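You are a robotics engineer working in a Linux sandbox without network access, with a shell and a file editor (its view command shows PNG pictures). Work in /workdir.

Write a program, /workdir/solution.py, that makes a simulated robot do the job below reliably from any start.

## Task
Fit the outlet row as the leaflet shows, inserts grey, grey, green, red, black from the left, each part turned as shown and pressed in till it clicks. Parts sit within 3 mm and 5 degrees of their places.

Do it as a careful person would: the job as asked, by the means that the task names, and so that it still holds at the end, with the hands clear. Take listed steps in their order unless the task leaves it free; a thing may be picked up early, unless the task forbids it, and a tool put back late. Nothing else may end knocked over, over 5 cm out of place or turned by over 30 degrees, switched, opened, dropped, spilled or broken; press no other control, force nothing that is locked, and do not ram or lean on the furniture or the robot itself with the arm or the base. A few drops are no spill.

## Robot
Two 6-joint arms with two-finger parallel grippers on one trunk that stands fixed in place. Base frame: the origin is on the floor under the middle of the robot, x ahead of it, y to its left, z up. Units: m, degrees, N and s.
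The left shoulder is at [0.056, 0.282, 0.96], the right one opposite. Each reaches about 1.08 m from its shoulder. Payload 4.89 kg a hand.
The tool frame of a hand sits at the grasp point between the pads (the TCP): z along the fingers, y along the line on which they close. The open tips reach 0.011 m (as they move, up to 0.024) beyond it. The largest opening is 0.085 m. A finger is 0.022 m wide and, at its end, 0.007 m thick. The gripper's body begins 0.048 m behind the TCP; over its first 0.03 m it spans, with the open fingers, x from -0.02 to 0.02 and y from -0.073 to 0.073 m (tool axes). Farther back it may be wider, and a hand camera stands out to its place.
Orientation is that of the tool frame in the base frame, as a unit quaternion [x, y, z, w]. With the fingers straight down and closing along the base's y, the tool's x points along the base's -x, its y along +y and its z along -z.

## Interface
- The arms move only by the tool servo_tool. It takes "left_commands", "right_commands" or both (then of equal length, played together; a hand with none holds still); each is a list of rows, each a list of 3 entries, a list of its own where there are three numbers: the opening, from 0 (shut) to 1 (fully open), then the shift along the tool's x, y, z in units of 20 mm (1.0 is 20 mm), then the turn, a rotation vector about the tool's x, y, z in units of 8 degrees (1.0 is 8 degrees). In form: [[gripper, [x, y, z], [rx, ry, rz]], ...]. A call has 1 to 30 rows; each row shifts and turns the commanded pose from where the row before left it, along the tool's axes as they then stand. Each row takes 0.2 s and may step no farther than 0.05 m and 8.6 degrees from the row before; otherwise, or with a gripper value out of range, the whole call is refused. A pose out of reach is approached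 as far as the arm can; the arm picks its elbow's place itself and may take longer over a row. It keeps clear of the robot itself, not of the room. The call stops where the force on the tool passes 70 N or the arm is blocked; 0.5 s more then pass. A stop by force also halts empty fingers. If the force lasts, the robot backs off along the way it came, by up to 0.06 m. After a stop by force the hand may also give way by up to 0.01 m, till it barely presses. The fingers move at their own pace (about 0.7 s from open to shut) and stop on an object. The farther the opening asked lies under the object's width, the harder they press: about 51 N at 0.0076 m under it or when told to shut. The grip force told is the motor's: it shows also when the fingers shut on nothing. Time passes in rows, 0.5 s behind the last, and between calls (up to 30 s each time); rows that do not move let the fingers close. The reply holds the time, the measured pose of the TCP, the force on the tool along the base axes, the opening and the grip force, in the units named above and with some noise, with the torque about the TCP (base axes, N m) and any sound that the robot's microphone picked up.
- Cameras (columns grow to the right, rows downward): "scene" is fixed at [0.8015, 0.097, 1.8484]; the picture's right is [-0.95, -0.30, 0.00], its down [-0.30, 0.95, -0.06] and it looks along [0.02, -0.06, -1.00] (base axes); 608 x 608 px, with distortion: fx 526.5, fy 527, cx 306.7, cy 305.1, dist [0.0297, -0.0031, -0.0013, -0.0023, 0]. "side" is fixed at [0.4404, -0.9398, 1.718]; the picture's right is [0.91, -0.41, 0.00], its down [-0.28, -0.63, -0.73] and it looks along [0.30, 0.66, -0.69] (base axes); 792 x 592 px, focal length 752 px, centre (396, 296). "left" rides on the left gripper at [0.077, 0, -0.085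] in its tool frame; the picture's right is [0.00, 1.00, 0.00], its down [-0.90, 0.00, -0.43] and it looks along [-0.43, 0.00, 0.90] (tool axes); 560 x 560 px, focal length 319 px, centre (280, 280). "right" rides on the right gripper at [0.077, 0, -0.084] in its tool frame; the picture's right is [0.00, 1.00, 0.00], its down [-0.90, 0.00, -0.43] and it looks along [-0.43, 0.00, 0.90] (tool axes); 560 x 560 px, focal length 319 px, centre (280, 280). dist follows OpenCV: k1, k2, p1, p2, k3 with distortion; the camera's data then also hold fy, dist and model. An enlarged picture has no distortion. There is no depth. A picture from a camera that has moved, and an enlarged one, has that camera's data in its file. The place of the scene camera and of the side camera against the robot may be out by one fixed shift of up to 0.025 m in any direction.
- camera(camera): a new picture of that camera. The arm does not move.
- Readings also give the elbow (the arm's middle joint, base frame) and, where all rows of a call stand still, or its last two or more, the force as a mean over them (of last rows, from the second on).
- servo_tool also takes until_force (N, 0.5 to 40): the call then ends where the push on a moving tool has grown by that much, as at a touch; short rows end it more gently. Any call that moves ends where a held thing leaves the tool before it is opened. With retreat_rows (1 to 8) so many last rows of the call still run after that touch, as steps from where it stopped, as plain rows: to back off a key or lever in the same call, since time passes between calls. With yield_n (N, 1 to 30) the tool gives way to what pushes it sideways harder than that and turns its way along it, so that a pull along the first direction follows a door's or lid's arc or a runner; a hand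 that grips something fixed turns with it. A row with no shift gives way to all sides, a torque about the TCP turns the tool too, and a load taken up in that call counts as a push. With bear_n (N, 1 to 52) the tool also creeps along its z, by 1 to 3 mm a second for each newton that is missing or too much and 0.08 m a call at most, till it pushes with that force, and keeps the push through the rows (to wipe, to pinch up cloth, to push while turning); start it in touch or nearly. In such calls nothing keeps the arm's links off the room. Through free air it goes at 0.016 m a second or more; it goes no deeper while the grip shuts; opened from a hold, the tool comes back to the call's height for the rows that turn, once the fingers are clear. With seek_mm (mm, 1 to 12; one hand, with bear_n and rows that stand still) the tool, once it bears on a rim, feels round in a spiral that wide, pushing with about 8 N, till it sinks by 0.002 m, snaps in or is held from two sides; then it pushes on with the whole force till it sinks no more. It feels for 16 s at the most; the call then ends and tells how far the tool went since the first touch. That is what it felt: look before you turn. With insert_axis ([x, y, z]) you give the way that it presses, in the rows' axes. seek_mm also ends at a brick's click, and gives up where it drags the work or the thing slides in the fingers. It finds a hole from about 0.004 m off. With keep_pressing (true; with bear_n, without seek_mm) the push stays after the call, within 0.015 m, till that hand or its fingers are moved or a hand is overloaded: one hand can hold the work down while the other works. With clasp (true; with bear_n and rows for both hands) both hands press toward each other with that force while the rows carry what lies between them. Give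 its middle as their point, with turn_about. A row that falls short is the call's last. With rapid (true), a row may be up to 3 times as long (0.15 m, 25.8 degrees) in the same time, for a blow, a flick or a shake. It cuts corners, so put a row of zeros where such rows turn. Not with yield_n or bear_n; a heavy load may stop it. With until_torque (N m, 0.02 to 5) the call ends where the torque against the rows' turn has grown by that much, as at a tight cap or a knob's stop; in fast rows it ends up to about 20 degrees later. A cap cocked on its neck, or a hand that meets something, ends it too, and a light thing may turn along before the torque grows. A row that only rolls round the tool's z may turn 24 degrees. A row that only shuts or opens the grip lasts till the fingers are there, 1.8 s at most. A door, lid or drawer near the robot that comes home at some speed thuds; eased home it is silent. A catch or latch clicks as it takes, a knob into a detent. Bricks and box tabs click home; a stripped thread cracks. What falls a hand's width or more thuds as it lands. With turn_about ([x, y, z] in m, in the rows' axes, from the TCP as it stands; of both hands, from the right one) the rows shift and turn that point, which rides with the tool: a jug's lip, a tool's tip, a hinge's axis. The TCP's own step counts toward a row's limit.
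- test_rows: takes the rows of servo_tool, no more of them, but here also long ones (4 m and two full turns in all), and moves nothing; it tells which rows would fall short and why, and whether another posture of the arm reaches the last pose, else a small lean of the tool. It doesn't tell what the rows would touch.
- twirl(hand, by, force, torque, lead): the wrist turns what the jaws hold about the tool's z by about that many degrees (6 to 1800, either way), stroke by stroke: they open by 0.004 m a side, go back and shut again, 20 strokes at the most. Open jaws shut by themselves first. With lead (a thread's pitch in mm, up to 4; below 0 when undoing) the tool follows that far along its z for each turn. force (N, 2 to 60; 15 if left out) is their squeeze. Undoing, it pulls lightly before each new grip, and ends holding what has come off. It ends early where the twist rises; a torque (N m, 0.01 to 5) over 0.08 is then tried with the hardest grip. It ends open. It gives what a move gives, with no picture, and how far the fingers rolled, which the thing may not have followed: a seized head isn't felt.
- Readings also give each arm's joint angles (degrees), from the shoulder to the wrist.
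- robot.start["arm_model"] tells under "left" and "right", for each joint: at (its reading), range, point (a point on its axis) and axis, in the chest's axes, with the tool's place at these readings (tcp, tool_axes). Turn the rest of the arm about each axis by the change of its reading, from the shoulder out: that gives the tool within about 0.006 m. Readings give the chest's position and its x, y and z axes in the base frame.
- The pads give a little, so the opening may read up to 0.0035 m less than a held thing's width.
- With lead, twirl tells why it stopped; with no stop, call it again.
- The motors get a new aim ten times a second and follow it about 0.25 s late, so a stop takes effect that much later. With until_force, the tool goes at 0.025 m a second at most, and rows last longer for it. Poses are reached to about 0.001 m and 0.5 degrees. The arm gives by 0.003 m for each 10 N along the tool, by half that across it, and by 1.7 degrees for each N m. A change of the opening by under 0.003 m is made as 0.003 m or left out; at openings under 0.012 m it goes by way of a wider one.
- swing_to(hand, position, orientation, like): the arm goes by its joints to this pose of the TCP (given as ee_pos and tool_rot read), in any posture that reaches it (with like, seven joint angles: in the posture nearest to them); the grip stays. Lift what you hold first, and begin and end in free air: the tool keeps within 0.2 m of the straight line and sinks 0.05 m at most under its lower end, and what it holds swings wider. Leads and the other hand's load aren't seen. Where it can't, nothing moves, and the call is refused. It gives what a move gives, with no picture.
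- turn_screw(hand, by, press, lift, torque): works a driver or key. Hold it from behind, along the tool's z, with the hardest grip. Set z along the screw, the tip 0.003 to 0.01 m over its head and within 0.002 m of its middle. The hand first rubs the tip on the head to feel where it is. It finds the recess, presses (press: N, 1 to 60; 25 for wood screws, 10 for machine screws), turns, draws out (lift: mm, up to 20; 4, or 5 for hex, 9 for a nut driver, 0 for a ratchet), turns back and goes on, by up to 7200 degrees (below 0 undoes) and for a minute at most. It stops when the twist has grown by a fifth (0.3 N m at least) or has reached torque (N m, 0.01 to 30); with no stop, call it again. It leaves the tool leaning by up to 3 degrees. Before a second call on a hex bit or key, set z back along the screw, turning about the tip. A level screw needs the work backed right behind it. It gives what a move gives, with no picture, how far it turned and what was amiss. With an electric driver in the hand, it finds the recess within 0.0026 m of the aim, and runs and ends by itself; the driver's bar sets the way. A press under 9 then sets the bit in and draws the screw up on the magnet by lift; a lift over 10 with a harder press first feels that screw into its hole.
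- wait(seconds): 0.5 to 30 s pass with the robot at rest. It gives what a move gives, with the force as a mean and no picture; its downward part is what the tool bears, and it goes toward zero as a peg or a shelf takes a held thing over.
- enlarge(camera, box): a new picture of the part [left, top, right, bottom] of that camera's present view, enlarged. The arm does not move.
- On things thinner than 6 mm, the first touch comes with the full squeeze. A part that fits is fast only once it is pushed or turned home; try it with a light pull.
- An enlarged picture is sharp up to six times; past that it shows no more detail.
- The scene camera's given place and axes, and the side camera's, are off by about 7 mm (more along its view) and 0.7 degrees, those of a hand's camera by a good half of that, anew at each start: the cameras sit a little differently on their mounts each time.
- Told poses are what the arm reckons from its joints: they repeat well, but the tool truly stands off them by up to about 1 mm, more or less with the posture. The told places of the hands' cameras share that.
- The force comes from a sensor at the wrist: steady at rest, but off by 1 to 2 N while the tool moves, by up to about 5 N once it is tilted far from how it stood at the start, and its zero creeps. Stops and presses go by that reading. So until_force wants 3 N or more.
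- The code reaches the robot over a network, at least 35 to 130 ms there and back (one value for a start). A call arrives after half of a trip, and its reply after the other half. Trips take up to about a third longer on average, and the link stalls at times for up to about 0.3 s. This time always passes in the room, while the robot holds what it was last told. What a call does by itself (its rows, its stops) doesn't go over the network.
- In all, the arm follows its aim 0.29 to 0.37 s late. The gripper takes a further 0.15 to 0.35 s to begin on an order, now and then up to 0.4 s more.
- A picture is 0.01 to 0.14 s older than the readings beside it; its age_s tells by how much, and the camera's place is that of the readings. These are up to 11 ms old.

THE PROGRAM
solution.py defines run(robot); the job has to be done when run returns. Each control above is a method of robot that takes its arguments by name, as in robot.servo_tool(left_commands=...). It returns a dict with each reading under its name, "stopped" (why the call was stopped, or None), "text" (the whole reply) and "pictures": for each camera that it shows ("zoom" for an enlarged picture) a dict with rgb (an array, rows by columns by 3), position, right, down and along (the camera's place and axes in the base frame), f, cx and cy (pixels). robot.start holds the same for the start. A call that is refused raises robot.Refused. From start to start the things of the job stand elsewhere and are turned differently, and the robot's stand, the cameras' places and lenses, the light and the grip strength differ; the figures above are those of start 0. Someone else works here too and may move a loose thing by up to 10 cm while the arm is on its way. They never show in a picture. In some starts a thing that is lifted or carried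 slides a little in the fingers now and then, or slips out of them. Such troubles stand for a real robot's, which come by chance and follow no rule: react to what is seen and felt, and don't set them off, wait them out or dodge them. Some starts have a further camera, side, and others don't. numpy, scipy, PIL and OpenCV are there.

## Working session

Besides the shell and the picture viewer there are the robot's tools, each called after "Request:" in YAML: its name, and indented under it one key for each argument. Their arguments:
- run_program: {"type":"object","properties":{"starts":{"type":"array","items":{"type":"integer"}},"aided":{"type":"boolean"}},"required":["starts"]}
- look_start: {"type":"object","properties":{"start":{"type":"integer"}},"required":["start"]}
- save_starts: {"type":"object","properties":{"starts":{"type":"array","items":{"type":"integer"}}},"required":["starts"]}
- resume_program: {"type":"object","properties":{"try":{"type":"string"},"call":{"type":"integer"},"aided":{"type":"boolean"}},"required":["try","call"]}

Start 0 reads:
time_s: 0.0
left_ee_pos: [0.6217, 0.2688, 1.0918]
left_tool_rot: [0.001, 1.0, -0.001, 0.001]
left_ft_force: [0.0, 0.0, 0.0]
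left_torque: [0.0, 0.0, 0.0]
left_grip_width: 0.0852
left_gripper_force: 0.1
left_joint angles: [1.7, 10.3, 0.0, 86.2, 96.6, 89.9, 1.6]
left_elbow: [0.1361, 0.4111, 1.3778]
right_ee_pos: [0.5233, -0.2, 1.0953]
right_tool_rot: [0.0, 1.0, 0.0, 0.0]
right_ft_force: [0.0, 0.0, 0.0]
right_torque: [0.0, 0.0, 0.0]
right_grip_width: 0.0852
right_gripper_force: 0.1
right_joint angles: [10.3, 0.8, 0.0, 96.2, 97.0, 90.0, 10.2]
right_elbow: [0.0639, -0.412, 1.3851]
chest position: [-0.0001, -0.0001, 0.96]
chest axes: [[1.0, -0.0004, 0.0], [0.0004, 1.0, 0.0], [0.0, 0.0, 1.0]]
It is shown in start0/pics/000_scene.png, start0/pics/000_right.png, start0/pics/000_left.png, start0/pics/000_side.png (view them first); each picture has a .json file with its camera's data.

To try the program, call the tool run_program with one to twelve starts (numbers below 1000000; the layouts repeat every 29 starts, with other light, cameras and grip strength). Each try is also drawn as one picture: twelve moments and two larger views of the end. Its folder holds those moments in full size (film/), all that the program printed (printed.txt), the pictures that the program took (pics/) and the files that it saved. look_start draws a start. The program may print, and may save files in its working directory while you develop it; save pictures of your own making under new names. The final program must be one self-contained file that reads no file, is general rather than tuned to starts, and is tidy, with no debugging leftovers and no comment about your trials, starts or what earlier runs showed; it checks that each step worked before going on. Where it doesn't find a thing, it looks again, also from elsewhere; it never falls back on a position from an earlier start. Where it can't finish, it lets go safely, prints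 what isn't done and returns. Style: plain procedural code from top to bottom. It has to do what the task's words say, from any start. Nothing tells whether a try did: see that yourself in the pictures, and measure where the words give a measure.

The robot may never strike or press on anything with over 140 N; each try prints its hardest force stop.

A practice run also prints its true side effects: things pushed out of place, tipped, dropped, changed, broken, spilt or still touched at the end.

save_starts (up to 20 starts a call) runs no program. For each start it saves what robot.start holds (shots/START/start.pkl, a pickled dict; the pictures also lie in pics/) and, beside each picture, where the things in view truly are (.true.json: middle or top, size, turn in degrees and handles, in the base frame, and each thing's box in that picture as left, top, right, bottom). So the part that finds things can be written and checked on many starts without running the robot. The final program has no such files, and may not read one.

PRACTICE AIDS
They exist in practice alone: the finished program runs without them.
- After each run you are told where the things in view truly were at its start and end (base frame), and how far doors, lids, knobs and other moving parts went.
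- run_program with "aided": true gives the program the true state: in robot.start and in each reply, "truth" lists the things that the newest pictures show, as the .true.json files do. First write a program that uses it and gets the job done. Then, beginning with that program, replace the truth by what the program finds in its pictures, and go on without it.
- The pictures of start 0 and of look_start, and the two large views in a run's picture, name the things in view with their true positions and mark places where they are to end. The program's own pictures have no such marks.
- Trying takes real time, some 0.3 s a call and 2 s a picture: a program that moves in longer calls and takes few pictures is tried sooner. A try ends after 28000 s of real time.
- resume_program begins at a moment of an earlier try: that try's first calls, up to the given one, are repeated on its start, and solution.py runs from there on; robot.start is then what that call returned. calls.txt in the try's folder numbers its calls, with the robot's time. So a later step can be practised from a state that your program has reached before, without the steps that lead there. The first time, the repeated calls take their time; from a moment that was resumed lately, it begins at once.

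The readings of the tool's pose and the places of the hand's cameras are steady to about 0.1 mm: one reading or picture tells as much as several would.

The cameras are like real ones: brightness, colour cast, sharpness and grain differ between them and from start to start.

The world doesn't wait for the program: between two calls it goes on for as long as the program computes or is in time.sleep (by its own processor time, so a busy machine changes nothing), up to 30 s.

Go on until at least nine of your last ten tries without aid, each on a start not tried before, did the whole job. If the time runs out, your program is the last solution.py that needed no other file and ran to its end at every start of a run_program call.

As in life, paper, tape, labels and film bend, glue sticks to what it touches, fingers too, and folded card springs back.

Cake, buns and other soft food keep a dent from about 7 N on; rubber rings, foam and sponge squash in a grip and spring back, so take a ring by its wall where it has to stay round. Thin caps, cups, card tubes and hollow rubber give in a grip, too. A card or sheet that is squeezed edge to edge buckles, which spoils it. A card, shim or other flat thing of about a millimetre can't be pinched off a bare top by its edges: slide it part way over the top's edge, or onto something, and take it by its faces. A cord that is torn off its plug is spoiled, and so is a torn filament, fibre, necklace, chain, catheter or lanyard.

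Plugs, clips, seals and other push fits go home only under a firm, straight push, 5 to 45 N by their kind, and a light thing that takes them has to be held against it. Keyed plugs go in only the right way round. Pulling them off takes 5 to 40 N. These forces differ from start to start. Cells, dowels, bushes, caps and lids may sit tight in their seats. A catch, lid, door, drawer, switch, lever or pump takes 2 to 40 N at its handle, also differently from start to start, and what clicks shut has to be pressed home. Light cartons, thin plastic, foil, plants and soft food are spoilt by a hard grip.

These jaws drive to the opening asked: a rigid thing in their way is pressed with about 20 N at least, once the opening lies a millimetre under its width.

```bash
cd /workdir; ls -laR . | head -50; for f in start0/pics/*.json; do echo $f; cat $f; echo; done; nproc; python3 -V; python3 -c "import cv2, scipy, numpy; print(cv2.__version__, scipy.__version__, numpy.__version__)"
```

```text
.:
total 16
drwxr-xr-x  4 agent agent 4096 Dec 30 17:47 .
drwxr-xr-x 22 root  root  4096 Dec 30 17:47 ..
drwxr-xr-x  2 agent agent 4096 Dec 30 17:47 pics
drwxr-xr-x  3 agent agent 4096 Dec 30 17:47 start0

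./pics:
total 8
drwxr-xr-x 2 agent agent 4096 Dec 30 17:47 .
drwxr-xr-x 4 agent agent 4096 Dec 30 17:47 ..

./start0:
total 12
drwxr-xr-x 3 agent agent 4096 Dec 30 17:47 .
drwxr-xr-x 4 agent agent 4096 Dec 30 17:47 ..
drwxr-xr-x 2 agent agent 4096 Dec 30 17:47 pics

./start0/pics:
total 2160
drwxr-xr-x 2 agent agent   4096 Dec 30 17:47 .
drwxr-xr-x 3 agent agent   4096 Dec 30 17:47 ..
-rw-r--r-- 1 agent agent    194 Jan  1  1970 000_left.json
-rw-r--r-- 1 agent agent 429053 Jan  1  1970 000_left.png
-rw-r--r-- 1 agent agent    193 Jan  1  1970 000_right.json
-rw-r--r-- 1 agent agent 443230 Jan  1  1970 000_right.png
-rw-r--r-- 1 agent agent    274 Jan  1  1970 000_scene.json
-rw-r--r-- 1 agent agent 534685 Jan  1  1970 000_scene.png
-rw-r--r-- 1 agent agent    197 Jan  1  1970 000_side.json
-rw-r--r-- 1 agent agent 773740 Jan  1  1970 000_side.png
start0/pics/000_left.json
{"position": [0.5453, 0.269, 1.1763], "right": [0.0005, 1.0, 0.0006], "down": [0.9027, -0.0008, 0.4304], "along": [0.4304, 0.0003, -0.9027], "f": 319.1, "cx": 280.0, "cy": 280.0, "age_s": 0.023}
start0/pics/000_right.json
{"position": [0.4461, -0.2, 1.1794], "right": [-0.0015, 1.0, 0.0011], "down": [0.9028, 0.0009, 0.4302], "along": [0.4302, 0.0017, -0.9028], "f": 319.1, "cx": 280.0, "cy": 280.0, "age_s": 0.047}
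start0/pics/000_scene.json
{"position": [0.8015, 0.097, 1.8484], "right": [-0.9539, -0.3, 0.0], "down": [-0.2994, 0.9521, -0.0624], "along": [0.0187, -0.0595, -0.9981], "f": 526.5, "cx": 306.7, "cy": 305.1, "fy": 527.0, "dist": [0.0297, -0.0031, -0.0013, -0.0023, 0], "model": "radial", "age_s": 0.05}
start0/pics/000_side.json
{"position": [0.4404, -0.9398, 1.718], "right": [0.9125, -0.4091, 0.0], "down": [-0.281, -0.6267, -0.7269], "along": [0.2974, 0.6633, -0.6868], "f": 752.4, "cx": 396.0, "cy": 296.0, "age_s": 0.022}
2
Python 3.13.15
4.12.0 1.16.1 2.3.5
```

View /workdir/start0/pics/000_scene.png

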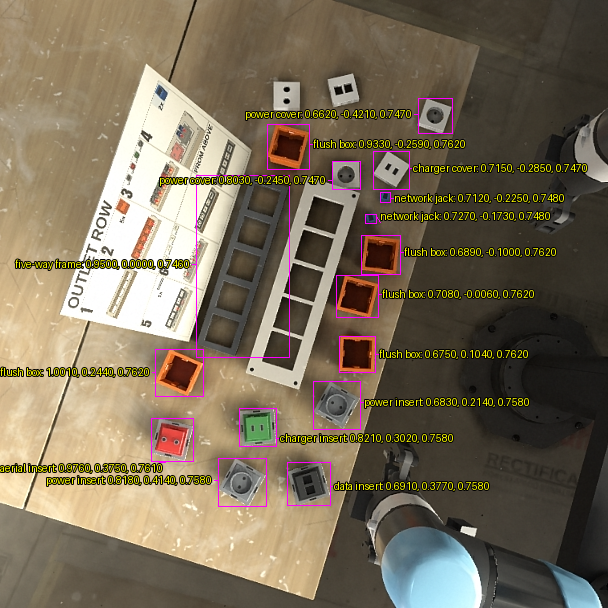

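View /workdir/start0/pics/000_right.png

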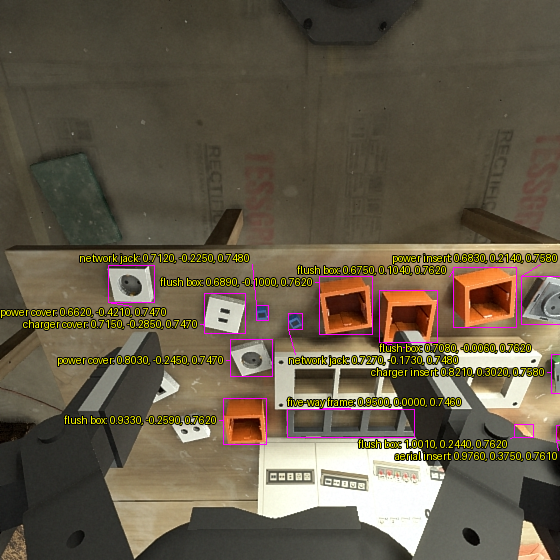

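View /workdir/start0/pics/000_left.png

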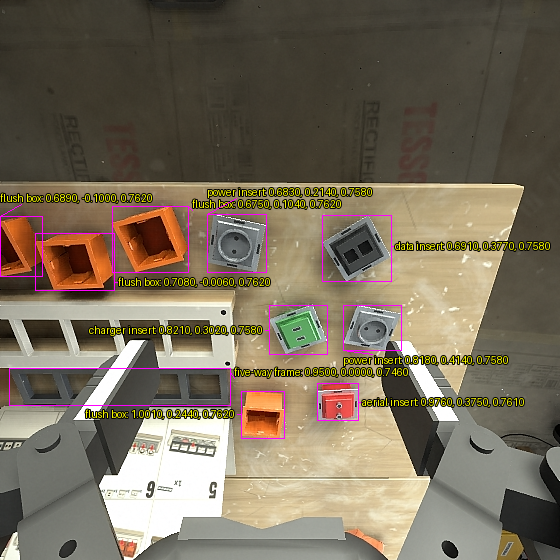

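View /workdir/start0/pics/000_side.png

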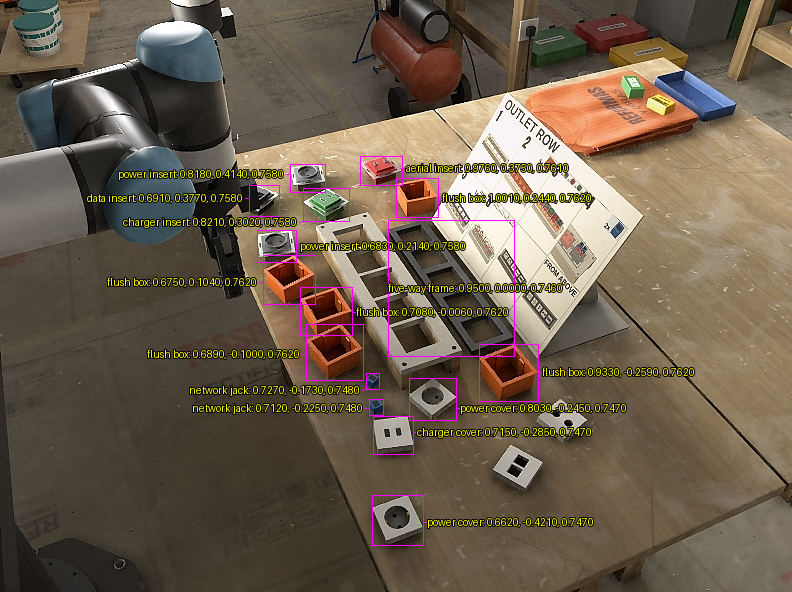

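Request:
save_starts:
  starts: [0,1,2,3,4,5,6,7,8,9,10,11,12,13,14,15,16,17,18,19]

```text
shots/0: start.pkl, pics/000_scene.true.json, pics/000_right.true.json, pics/000_left.true.json, pics/000_side.true.json
shots/1: start.pkl, pics/000_scene.true.json, pics/000_right.true.json, pics/000_left.true.json, pics/000_side.true.json
shots/2: start.pkl, pics/000_scene.true.json, pics/000_right.true.json, pics/000_left.true.json, pics/000_side.true.json
shots/3: start.pkl, pics/000_scene.true.json, pics/000_right.true.json, pics/000_left.true.json, pics/000_side.true.json
shots/4: start.pkl, pics/000_scene.true.json, pics/000_right.true.json, pics/000_left.true.json, pics/000_side.true.json
shots/5: start.pkl, pics/000_scene.true.json, pics/000_right.true.json, pics/000_left.true.json, pics/000_side.true.json
shots/6: start.pkl, pics/000_scene.true.json, pics/000_right.true.json, pics/000_left.true.json, pics/000_side.true.json
shots/7: start.pkl, pics/000_scene.true.json, pics/000_right.true.json, pics/000_left.true.json, pics/000_side.true.json
shots/8: start.pkl, pics/000_scene.true.json, pics/000_right.true.json, pics/000_left.true.json, pics/000_side.true.json
shots/9: start.pkl, pics/000_scene.true.json, pics/000_right.true.json, pics/000_left.true.json, pics/000_side.true.json
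shots/10: start.pkl, pics/000_scene.true.json, pics/000_right.true.json, pics/000_left.true.json, pics/000_side.true.json
shots/11: start.pkl, pics/000_scene.true.json, pics/000_right.true.json, pics/000_left.true.json, pics/000_side.true.json
shots/12: start.pkl, pics/000_scene.true.json, pics/000_right.true.json, pics/000_left.true.json, pics/000_side.true.json
shots/13: start.pkl, pics/000_scene.true.json, pics/000_right.true.json, pics/000_left.true.json, pics/000_side.true.json
shots/14: start.pkl, pics/000_scene.true.json, pics/000_right.true.json, pics/000_left.true.json, pics/000_side.true.json
shots/15: start.pkl, pics/000_scene.true.json, pics/000_right.true.json, pics/000_left.true.json, pics/000_side.true.json
shots/16: start.pkl, pics/000_scene.true.json, pics/000_right.true.json, pics/000_left.true.json, pics/000_side.true.json
shots/17: start.pkl, pics/000_scene.true.json, pics/000_right.true.json, pics/000_left.true.json, pics/000_side.true.json
shots/18: start.pkl, pics/000_scene.true.json, pics/000_right.true.json, pics/000_left.true.json, pics/000_side.true.json
shots/19: start.pkl, pics/000_scene.true.json, pics/000_right.true.json, pics/000_left.true.json, pics/000_side.true.json
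```

```bash
cd /workdir; ls -R shots | head -40; cat shots/0/pics/*scene*.true.json
```

```text
shots:
0
1
10
11
12
13
14
15
16
17
18
19
2
3
4
5
6
7
8
9

shots/0:
pics
start.pkl

shots/0/pics:
000_left.json
000_left.png
000_left.true.json
000_right.json
000_right.png
000_right.true.json
000_scene.json
000_scene.png
000_scene.true.json
000_side.json
000_side.png
000_side.true.json

{"time_s": 0.0, "things": [{"name": "flush box", "centre": [1.001, 0.244, 0.762], "size": [0.069, 0.069, 0.044], "yaw": -96.0, "tilt": 0, "foot_top_z": [0.74, 0.784], "box": [155, 349, 203, 396]}, {"name": "flush box", "centre": [0.675, 0.104, 0.762], "size": [0.069, 0.069, 0.044], "yaw": -75.0, "tilt": 0, "foot_top_z": [0.74, 0.784], "box": [339, 336, 375, 372]}, {"name": "flush box", "centre": [0.708, -0.006, 0.762], "size": [0.069, 0.069, 0.044], "yaw": -87.0, "tilt": 0, "foot_top_z": [0.74, 0.784], "box": [336, 275, 378, 317]}, {"name": "flush box", "centre": [0.689, -0.1, 0.762], "size": [0.069, 0.069, 0.044], "yaw": -80.0, "tilt": 0, "foot_top_z": [0.74, 0.784], "box": [361, 235, 400, 274]}, {"name": "flush box", "centre": [0.933, -0.259, 0.762], "size": [0.069, 0.069, 0.044], "yaw": -88.0, "tilt": 0, "foot_top_z": [0.74, 0.784], "box": [267, 124, 309, 169]}, {"name": "power insert", "centre": [0.683, 0.214, 0.758], "size": [0.069, 0.069, 0.037], "yaw": -12.0, "tilt": 0, "foot_top_z": [0.74, 0.777], "box": [313, 381, 360, 429]}, {"name": "power insert", "centre": [0.818, 0.414, 0.758], "size": [0.069, 0.069, 0.037], "yaw": -102.0, "tilt": 0, "foot_top_z": [0.74, 0.777], "box": [218, 458, 266, 506]}, {"name": "charger insert", "centre": [0.821, 0.302, 0.758], "size": [0.069, 0.069, 0.037], "yaw": -68.0, "tilt": 0, "foot_top_z": [0.74, 0.777], "box": [239, 408, 276, 446]}, {"name": "aerial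 insert", "centre": [0.976, 0.375, 0.761], "size": [0.069, 0.069, 0.042], "yaw": 5.0, "tilt": 0, "foot_top_z": [0.74, 0.782], "box": [151, 418, 193, 461]}, {"name": "data insert", "centre": [0.691, 0.377, 0.758], "size": [0.069, 0.069, 0.037], "yaw": -57.0, "tilt": 0, "foot_top_z": [0.74, 0.777], "box": [287, 462, 330, 505]}, {"name": "network jack", "centre": [0.727, -0.173, 0.748], "size": [0.015, 0.017, 0.016], "yaw": -61.0, "tilt": 0, "foot_top_z": [0.74, 0.756], "box": [365, 214, 376, 223]}, {"name": "network jack", "centre": [0.712, -0.225, 0.748], "size": [0.015, 0.017, 0.016], "yaw": -85.0, "tilt": 0, "foot_top_z": [0.74, 0.756], "box": [380, 192, 390, 202]}, {"name": "five-way frame", "centre": [0.95, 0.0, 0.746], "size": [0.367, 0.083, 0.013], "yaw": -90.0, "tilt": 0, "foot_top_z": [0.74, 0.753], "box": [196, 175, 289, 357]}, {"name": "power cover", "centre": [0.662, -0.421, 0.747], "size": [0.055, 0.055, 0.014], "yaw": -92.0, "tilt": 0, "foot_top_z": [0.74, 0.753], "box": [418, 98, 452, 133]}, {"name": "power cover", "centre": [0.803, -0.245, 0.747], "size": [0.055, 0.055, 0.014], "yaw": 18.0, "tilt": 0, "foot_top_z": [0.74, 0.753], "box": [332, 161, 360, 189]}, {"name": "charger cover", "centre": [0.715, -0.285, 0.747], "size": [0.055, 0.055, 0.014], "yaw": -105.0, "tilt": 0, "foot_top_z": [0.74, 0.753], "box": [373, 151, 409, 189]}]}
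```

Request:
save_starts:
  starts: [20,21,22,23,24,25,26,27,28,29,30,31,32,33,34,35,36,37,38,39]

```text
shots/20: start.pkl, pics/000_scene.true.json, pics/000_right.true.json, pics/000_left.true.json, pics/000_side.true.json
shots/21: start.pkl, pics/000_scene.true.json, pics/000_right.true.json, pics/000_left.true.json, pics/000_side.true.json
shots/22: start.pkl, pics/000_scene.true.json, pics/000_right.true.json, pics/000_left.true.json, pics/000_side.true.json
shots/23: start.pkl, pics/000_scene.true.json, pics/000_right.true.json, pics/000_left.true.json, pics/000_side.true.json
shots/24: start.pkl, pics/000_scene.true.json, pics/000_right.true.json, pics/000_left.true.json, pics/000_side.true.json
shots/25: start.pkl, pics/000_scene.true.json, pics/000_right.true.json, pics/000_left.true.json, pics/000_side.true.json
shots/26: start.pkl, pics/000_scene.true.json, pics/000_right.true.json, pics/000_left.true.json, pics/000_side.true.json
shots/27: start.pkl, pics/000_scene.true.json, pics/000_right.true.json, pics/000_left.true.json, pics/000_side.true.json
shots/28: start.pkl, pics/000_scene.true.json, pics/000_right.true.json, pics/000_left.true.json, pics/000_side.true.json
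shots/29: start.pkl, pics/000_scene.true.json, pics/000_right.true.json, pics/000_left.true.json, pics/000_side.true.json
shots/30: start.pkl, pics/000_scene.true.json, pics/000_right.true.json, pics/000_left.true.json, pics/000_side.true.json
shots/31: start.pkl, pics/000_scene.true.json, pics/000_right.true.json, pics/000_left.true.json, pics/000_side.true.json
shots/32: start.pkl, pics/000_scene.true.json, pics/000_right.true.json, pics/000_left.true.json, pics/000_side.true.json
shots/33: start.pkl, pics/000_scene.true.json, pics/000_right.true.json, pics/000_left.true.json, pics/000_side.true.json
shots/34: start.pkl, pics/000_scene.true.json, pics/000_right.true.json, pics/000_left.true.json, pics/000_side.true.json
shots/35: start.pkl, pics/000_scene.true.json, pics/000_right.true.json, pics/000_left.true.json, pics/000_side.true.json
shots/36: start.pkl, pics/000_scene.true.json, pics/000_right.true.json, pics/000_left.true.json, pics/000_side.true.json
shots/37: start.pkl, pics/000_scene.true.json, pics/000_right.true.json, pics/000_left.true.json, pics/000_side.true.json
shots/38: start.pkl, pics/000_scene.true.json, pics/000_right.true.json, pics/000_left.true.json, pics/000_side.true.json
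shots/39: start.pkl, pics/000_scene.true.json, pics/000_right.true.json, pics/000_left.true.json, pics/000_side.true.json
```

```bash
cd /workdir; cat > /tmp/a.py <<'E'
import pickle, numpy as np
s=pickle.load(open('shots/0/start.pkl','rb'))
for k,v in s.items():
    if k=='pictures':
        for c,p in v.items(): print(c,{a:(b if a!='rgb' else b.shape) for a,b in p.items()})
    else: print(k,repr(v))
E
python3 /tmp/a.py
python3 - <<'E'
from PIL import Image
W=608
for g in range(2):
    im=Image.new('RGB',(W*3,W*2))
    for i in range(6):
        im.paste(Image.open(f'/workdir/shots/{g*6+i}/pics/000_scene.png').resize((W,W)),((i%3)*W,(i//3)*W))
    im.save(f'/tmp/m{g}.png')
E
```

```text
stopped None
text 'time_s: 0.0\nleft_ee_pos: [0.6217, 0.2688, 1.0918]\nleft_tool_rot: [0.001, 1.0, -0.001, 0.001]\nleft_ft_force: [0.0, 0.0, 0.0]\nleft_torque: [0.0, 0.0, 0.0]\nleft_grip_width: 0.0852\nleft_gripper_force: 0.1\nleft_joint angles: [1.7, 10.3, 0.0, 86.2, 96.6, 89.9, 1.6]\nleft_elbow: [0.1361, 0.4111, 1.3778]\nright_ee_pos: [0.5233, -0.2, 1.0953]\nright_tool_rot: [0.0, 1.0, 0.0, 0.0]\nright_ft_force: [0.0, 0.0, 0.0]\nright_torque: [0.0, 0.0, 0.0]\nright_grip_width: 0.0852\nright_gripper_force: 0.1\nright_joint angles: [10.3, 0.8, 0.0, 96.2, 97.0, 90.0, 10.2]\nright_elbow: [0.0639, -0.412, 1.3851]\nchest position: [-0.0001, -0.0001, 0.96]\nchest axes: [[1.0, -0.0004, 0.0], [0.0004, 1.0, 0.0], [0.0, 0.0, 1.0]]'
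time_s 0.0
left_ee_pos [0.6217, 0.2688, 1.0918]
left_tool_rot [0.001, 1.0, -0.001, 0.001]
left_ft_force [0.0, 0.0, 0.0]
left_torque [0.0, 0.0, 0.0]
left_grip_width 0.0852
left_gripper_force 0.1
left_joint angles [1.7, 10.3, 0.0, 86.2, 96.6, 89.9, 1.6]
left_elbow [0.1361, 0.4111, 1.3778]
right_ee_pos [0.5233, -0.2, 1.0953]
right_tool_rot [0.0, 1.0, 0.0, 0.0]
right_ft_force [0.0, 0.0, 0.0]
right_torque [0.0, 0.0, 0.0]
right_grip_width 0.0852
right_gripper_force 0.1
right_joint angles [10.3, 0.8, 0.0, 96.2, 97.0, 90.0, 10.2]
right_elbow [0.0639, -0.412, 1.3851]
chest position [-0.0001, -0.0001, 0.96]
chest axes [[1.0, -0.0004, 0.0], [0.0004, 1.0, 0.0], [0.0, 0.0, 1.0]]
scene {'position': array([0.8015, 0.097 , 1.8484]), 'right': array([-0.9539, -0.3   ,  0.    ]), 'down': array([-0.2994,  0.9521, -0.0624]), 'along': array([ 0.0187, -0.0595, -0.9981]), 'f': 526.5, 'cx': 306.7, 'cy': 305.1, 'fy': 527.0, 'dist': array([ 0.0297, -0.0031, -0.0013, -0.0023,  0.    ]), 'model': 'radial', 'age_s': 0.05, 'rgb': (608, 608, 3)}
right {'position': array([ 0.4461, -0.2   ,  1.1794]), 'right': array([-0.0015,  1.    ,  0.0011]), 'down': array([9.028e-01, 9.000e-04, 4.302e-01]), 'along': array([ 0.4302,  0.0017, -0.9028]), 'f': 319.1, 'cx': 280.0, 'cy': 280.0, 'age_s': 0.047, 'rgb': (560, 560, 3)}
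left {'position': array([0.5453, 0.269 , 1.1763]), 'right': array([5.e-04, 1.e+00, 6.e-04]), 'down': array([ 9.027e-01, -8.000e-04,  4.304e-01]), 'along': array([ 4.304e-01,  3.000e-04, -9.027e-01]), 'f': 319.1, 'cx': 280.0, 'cy': 280.0, 'age_s': 0.023, 'rgb': (560, 560, 3)}
side {'position': array([ 0.4404, -0.9398,  1.718 ]), 'right': array([ 0.9125, -0.4091,  0.    ]), 'down': array([-0.281 , -0.6267, -0.7269]), 'along': array([ 0.2974,  0.6633, -0.6868]), 'f': 752.4, 'cx': 396.0, 'cy': 296.0, 'age_s': 0.022, 'rgb': (592, 792, 3)}
arm_model {'left': {'at': [1.69, 10.31, 0.0, 86.19, 96.56, 89.95, 1.62], 'range': [[-170.0, 170.0], [-95.0, 112.0], [0.0, 0.0], [2.0, 164.0], [-66.0, 273.0], [-170.0, 170.0], [-175.0, 175.0]], 'point': [[0.06, 0.42, 0.0], [0.0559, 0.2821, 0.0], [0.0559, 0.2821, 0.0], [0.1358, 0.4108, 0.4181], [0.5252, 0.3993, 0.3737], [0.5214, 0.2724, 0.3737], [0.6215, 0.2693, 0.2738]], 'axis': [[0.0, 0.0, -1.0], [0.0294, 0.9996, 0.0], [0.0, 0.0, 0.0], [0.0294, 0.9996, 0.0], [-0.0294, -0.9996, 0.0], [0.9996, -0.0294, 0.001], [-0.0009, 0.0009, 1.0]], 'slides': [False, False, False, False, False, False, False], 'tcp': [0.6216, 0.2692, 0.1318], 'tool_axes': [[-1.0, 0.0011, -0.001], [0.0011, 1.0, -0.0009], [0.0009, -0.0009, -1.0]]}, 'right': {'at': [10.28, 0.8, 0.0, 96.2, 97.04, 90.02, 10.23], 'range': [[-170.0, 170.0], [-95.0, 112.0], [0.0, 0.0], [2.0, 164.0], [-66.0, 273.0], [-170.0, 170.0], [-175.0, 175.0]], 'point': [[0.06, -0.42, 0.0], [0.0354, -0.2842, 0.0], [0.0354, -0.2842, 0.0], [0.0646, -0.4121, 0.425], [0.4474, -0.3426, 0.3772], [0.4247, -0.2176, 0.3772], [0.5232, -0.1998, 0.2773]], 'axis': [[0.0, 0.0, 1.0], [-0.1785, 0.9839, 0.0], [0.0, 0.0, 0.0], [-0.1785, 0.9839, 0.0], [0.1785, -0.9839, 0.0], [-0.9839, -0.1785, -0.0007], [0.0007, -0.0002, -1.0]], 'slides':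 [False, False, False, False, False, False, False], 'tcp': [0.5233, -0.1998, 0.1352], 'tool_axes': [[-1.0, -0.001, -0.0007], [-0.001, 1.0, -0.0002], [0.0007, -0.0002, -1.0]]}}
```

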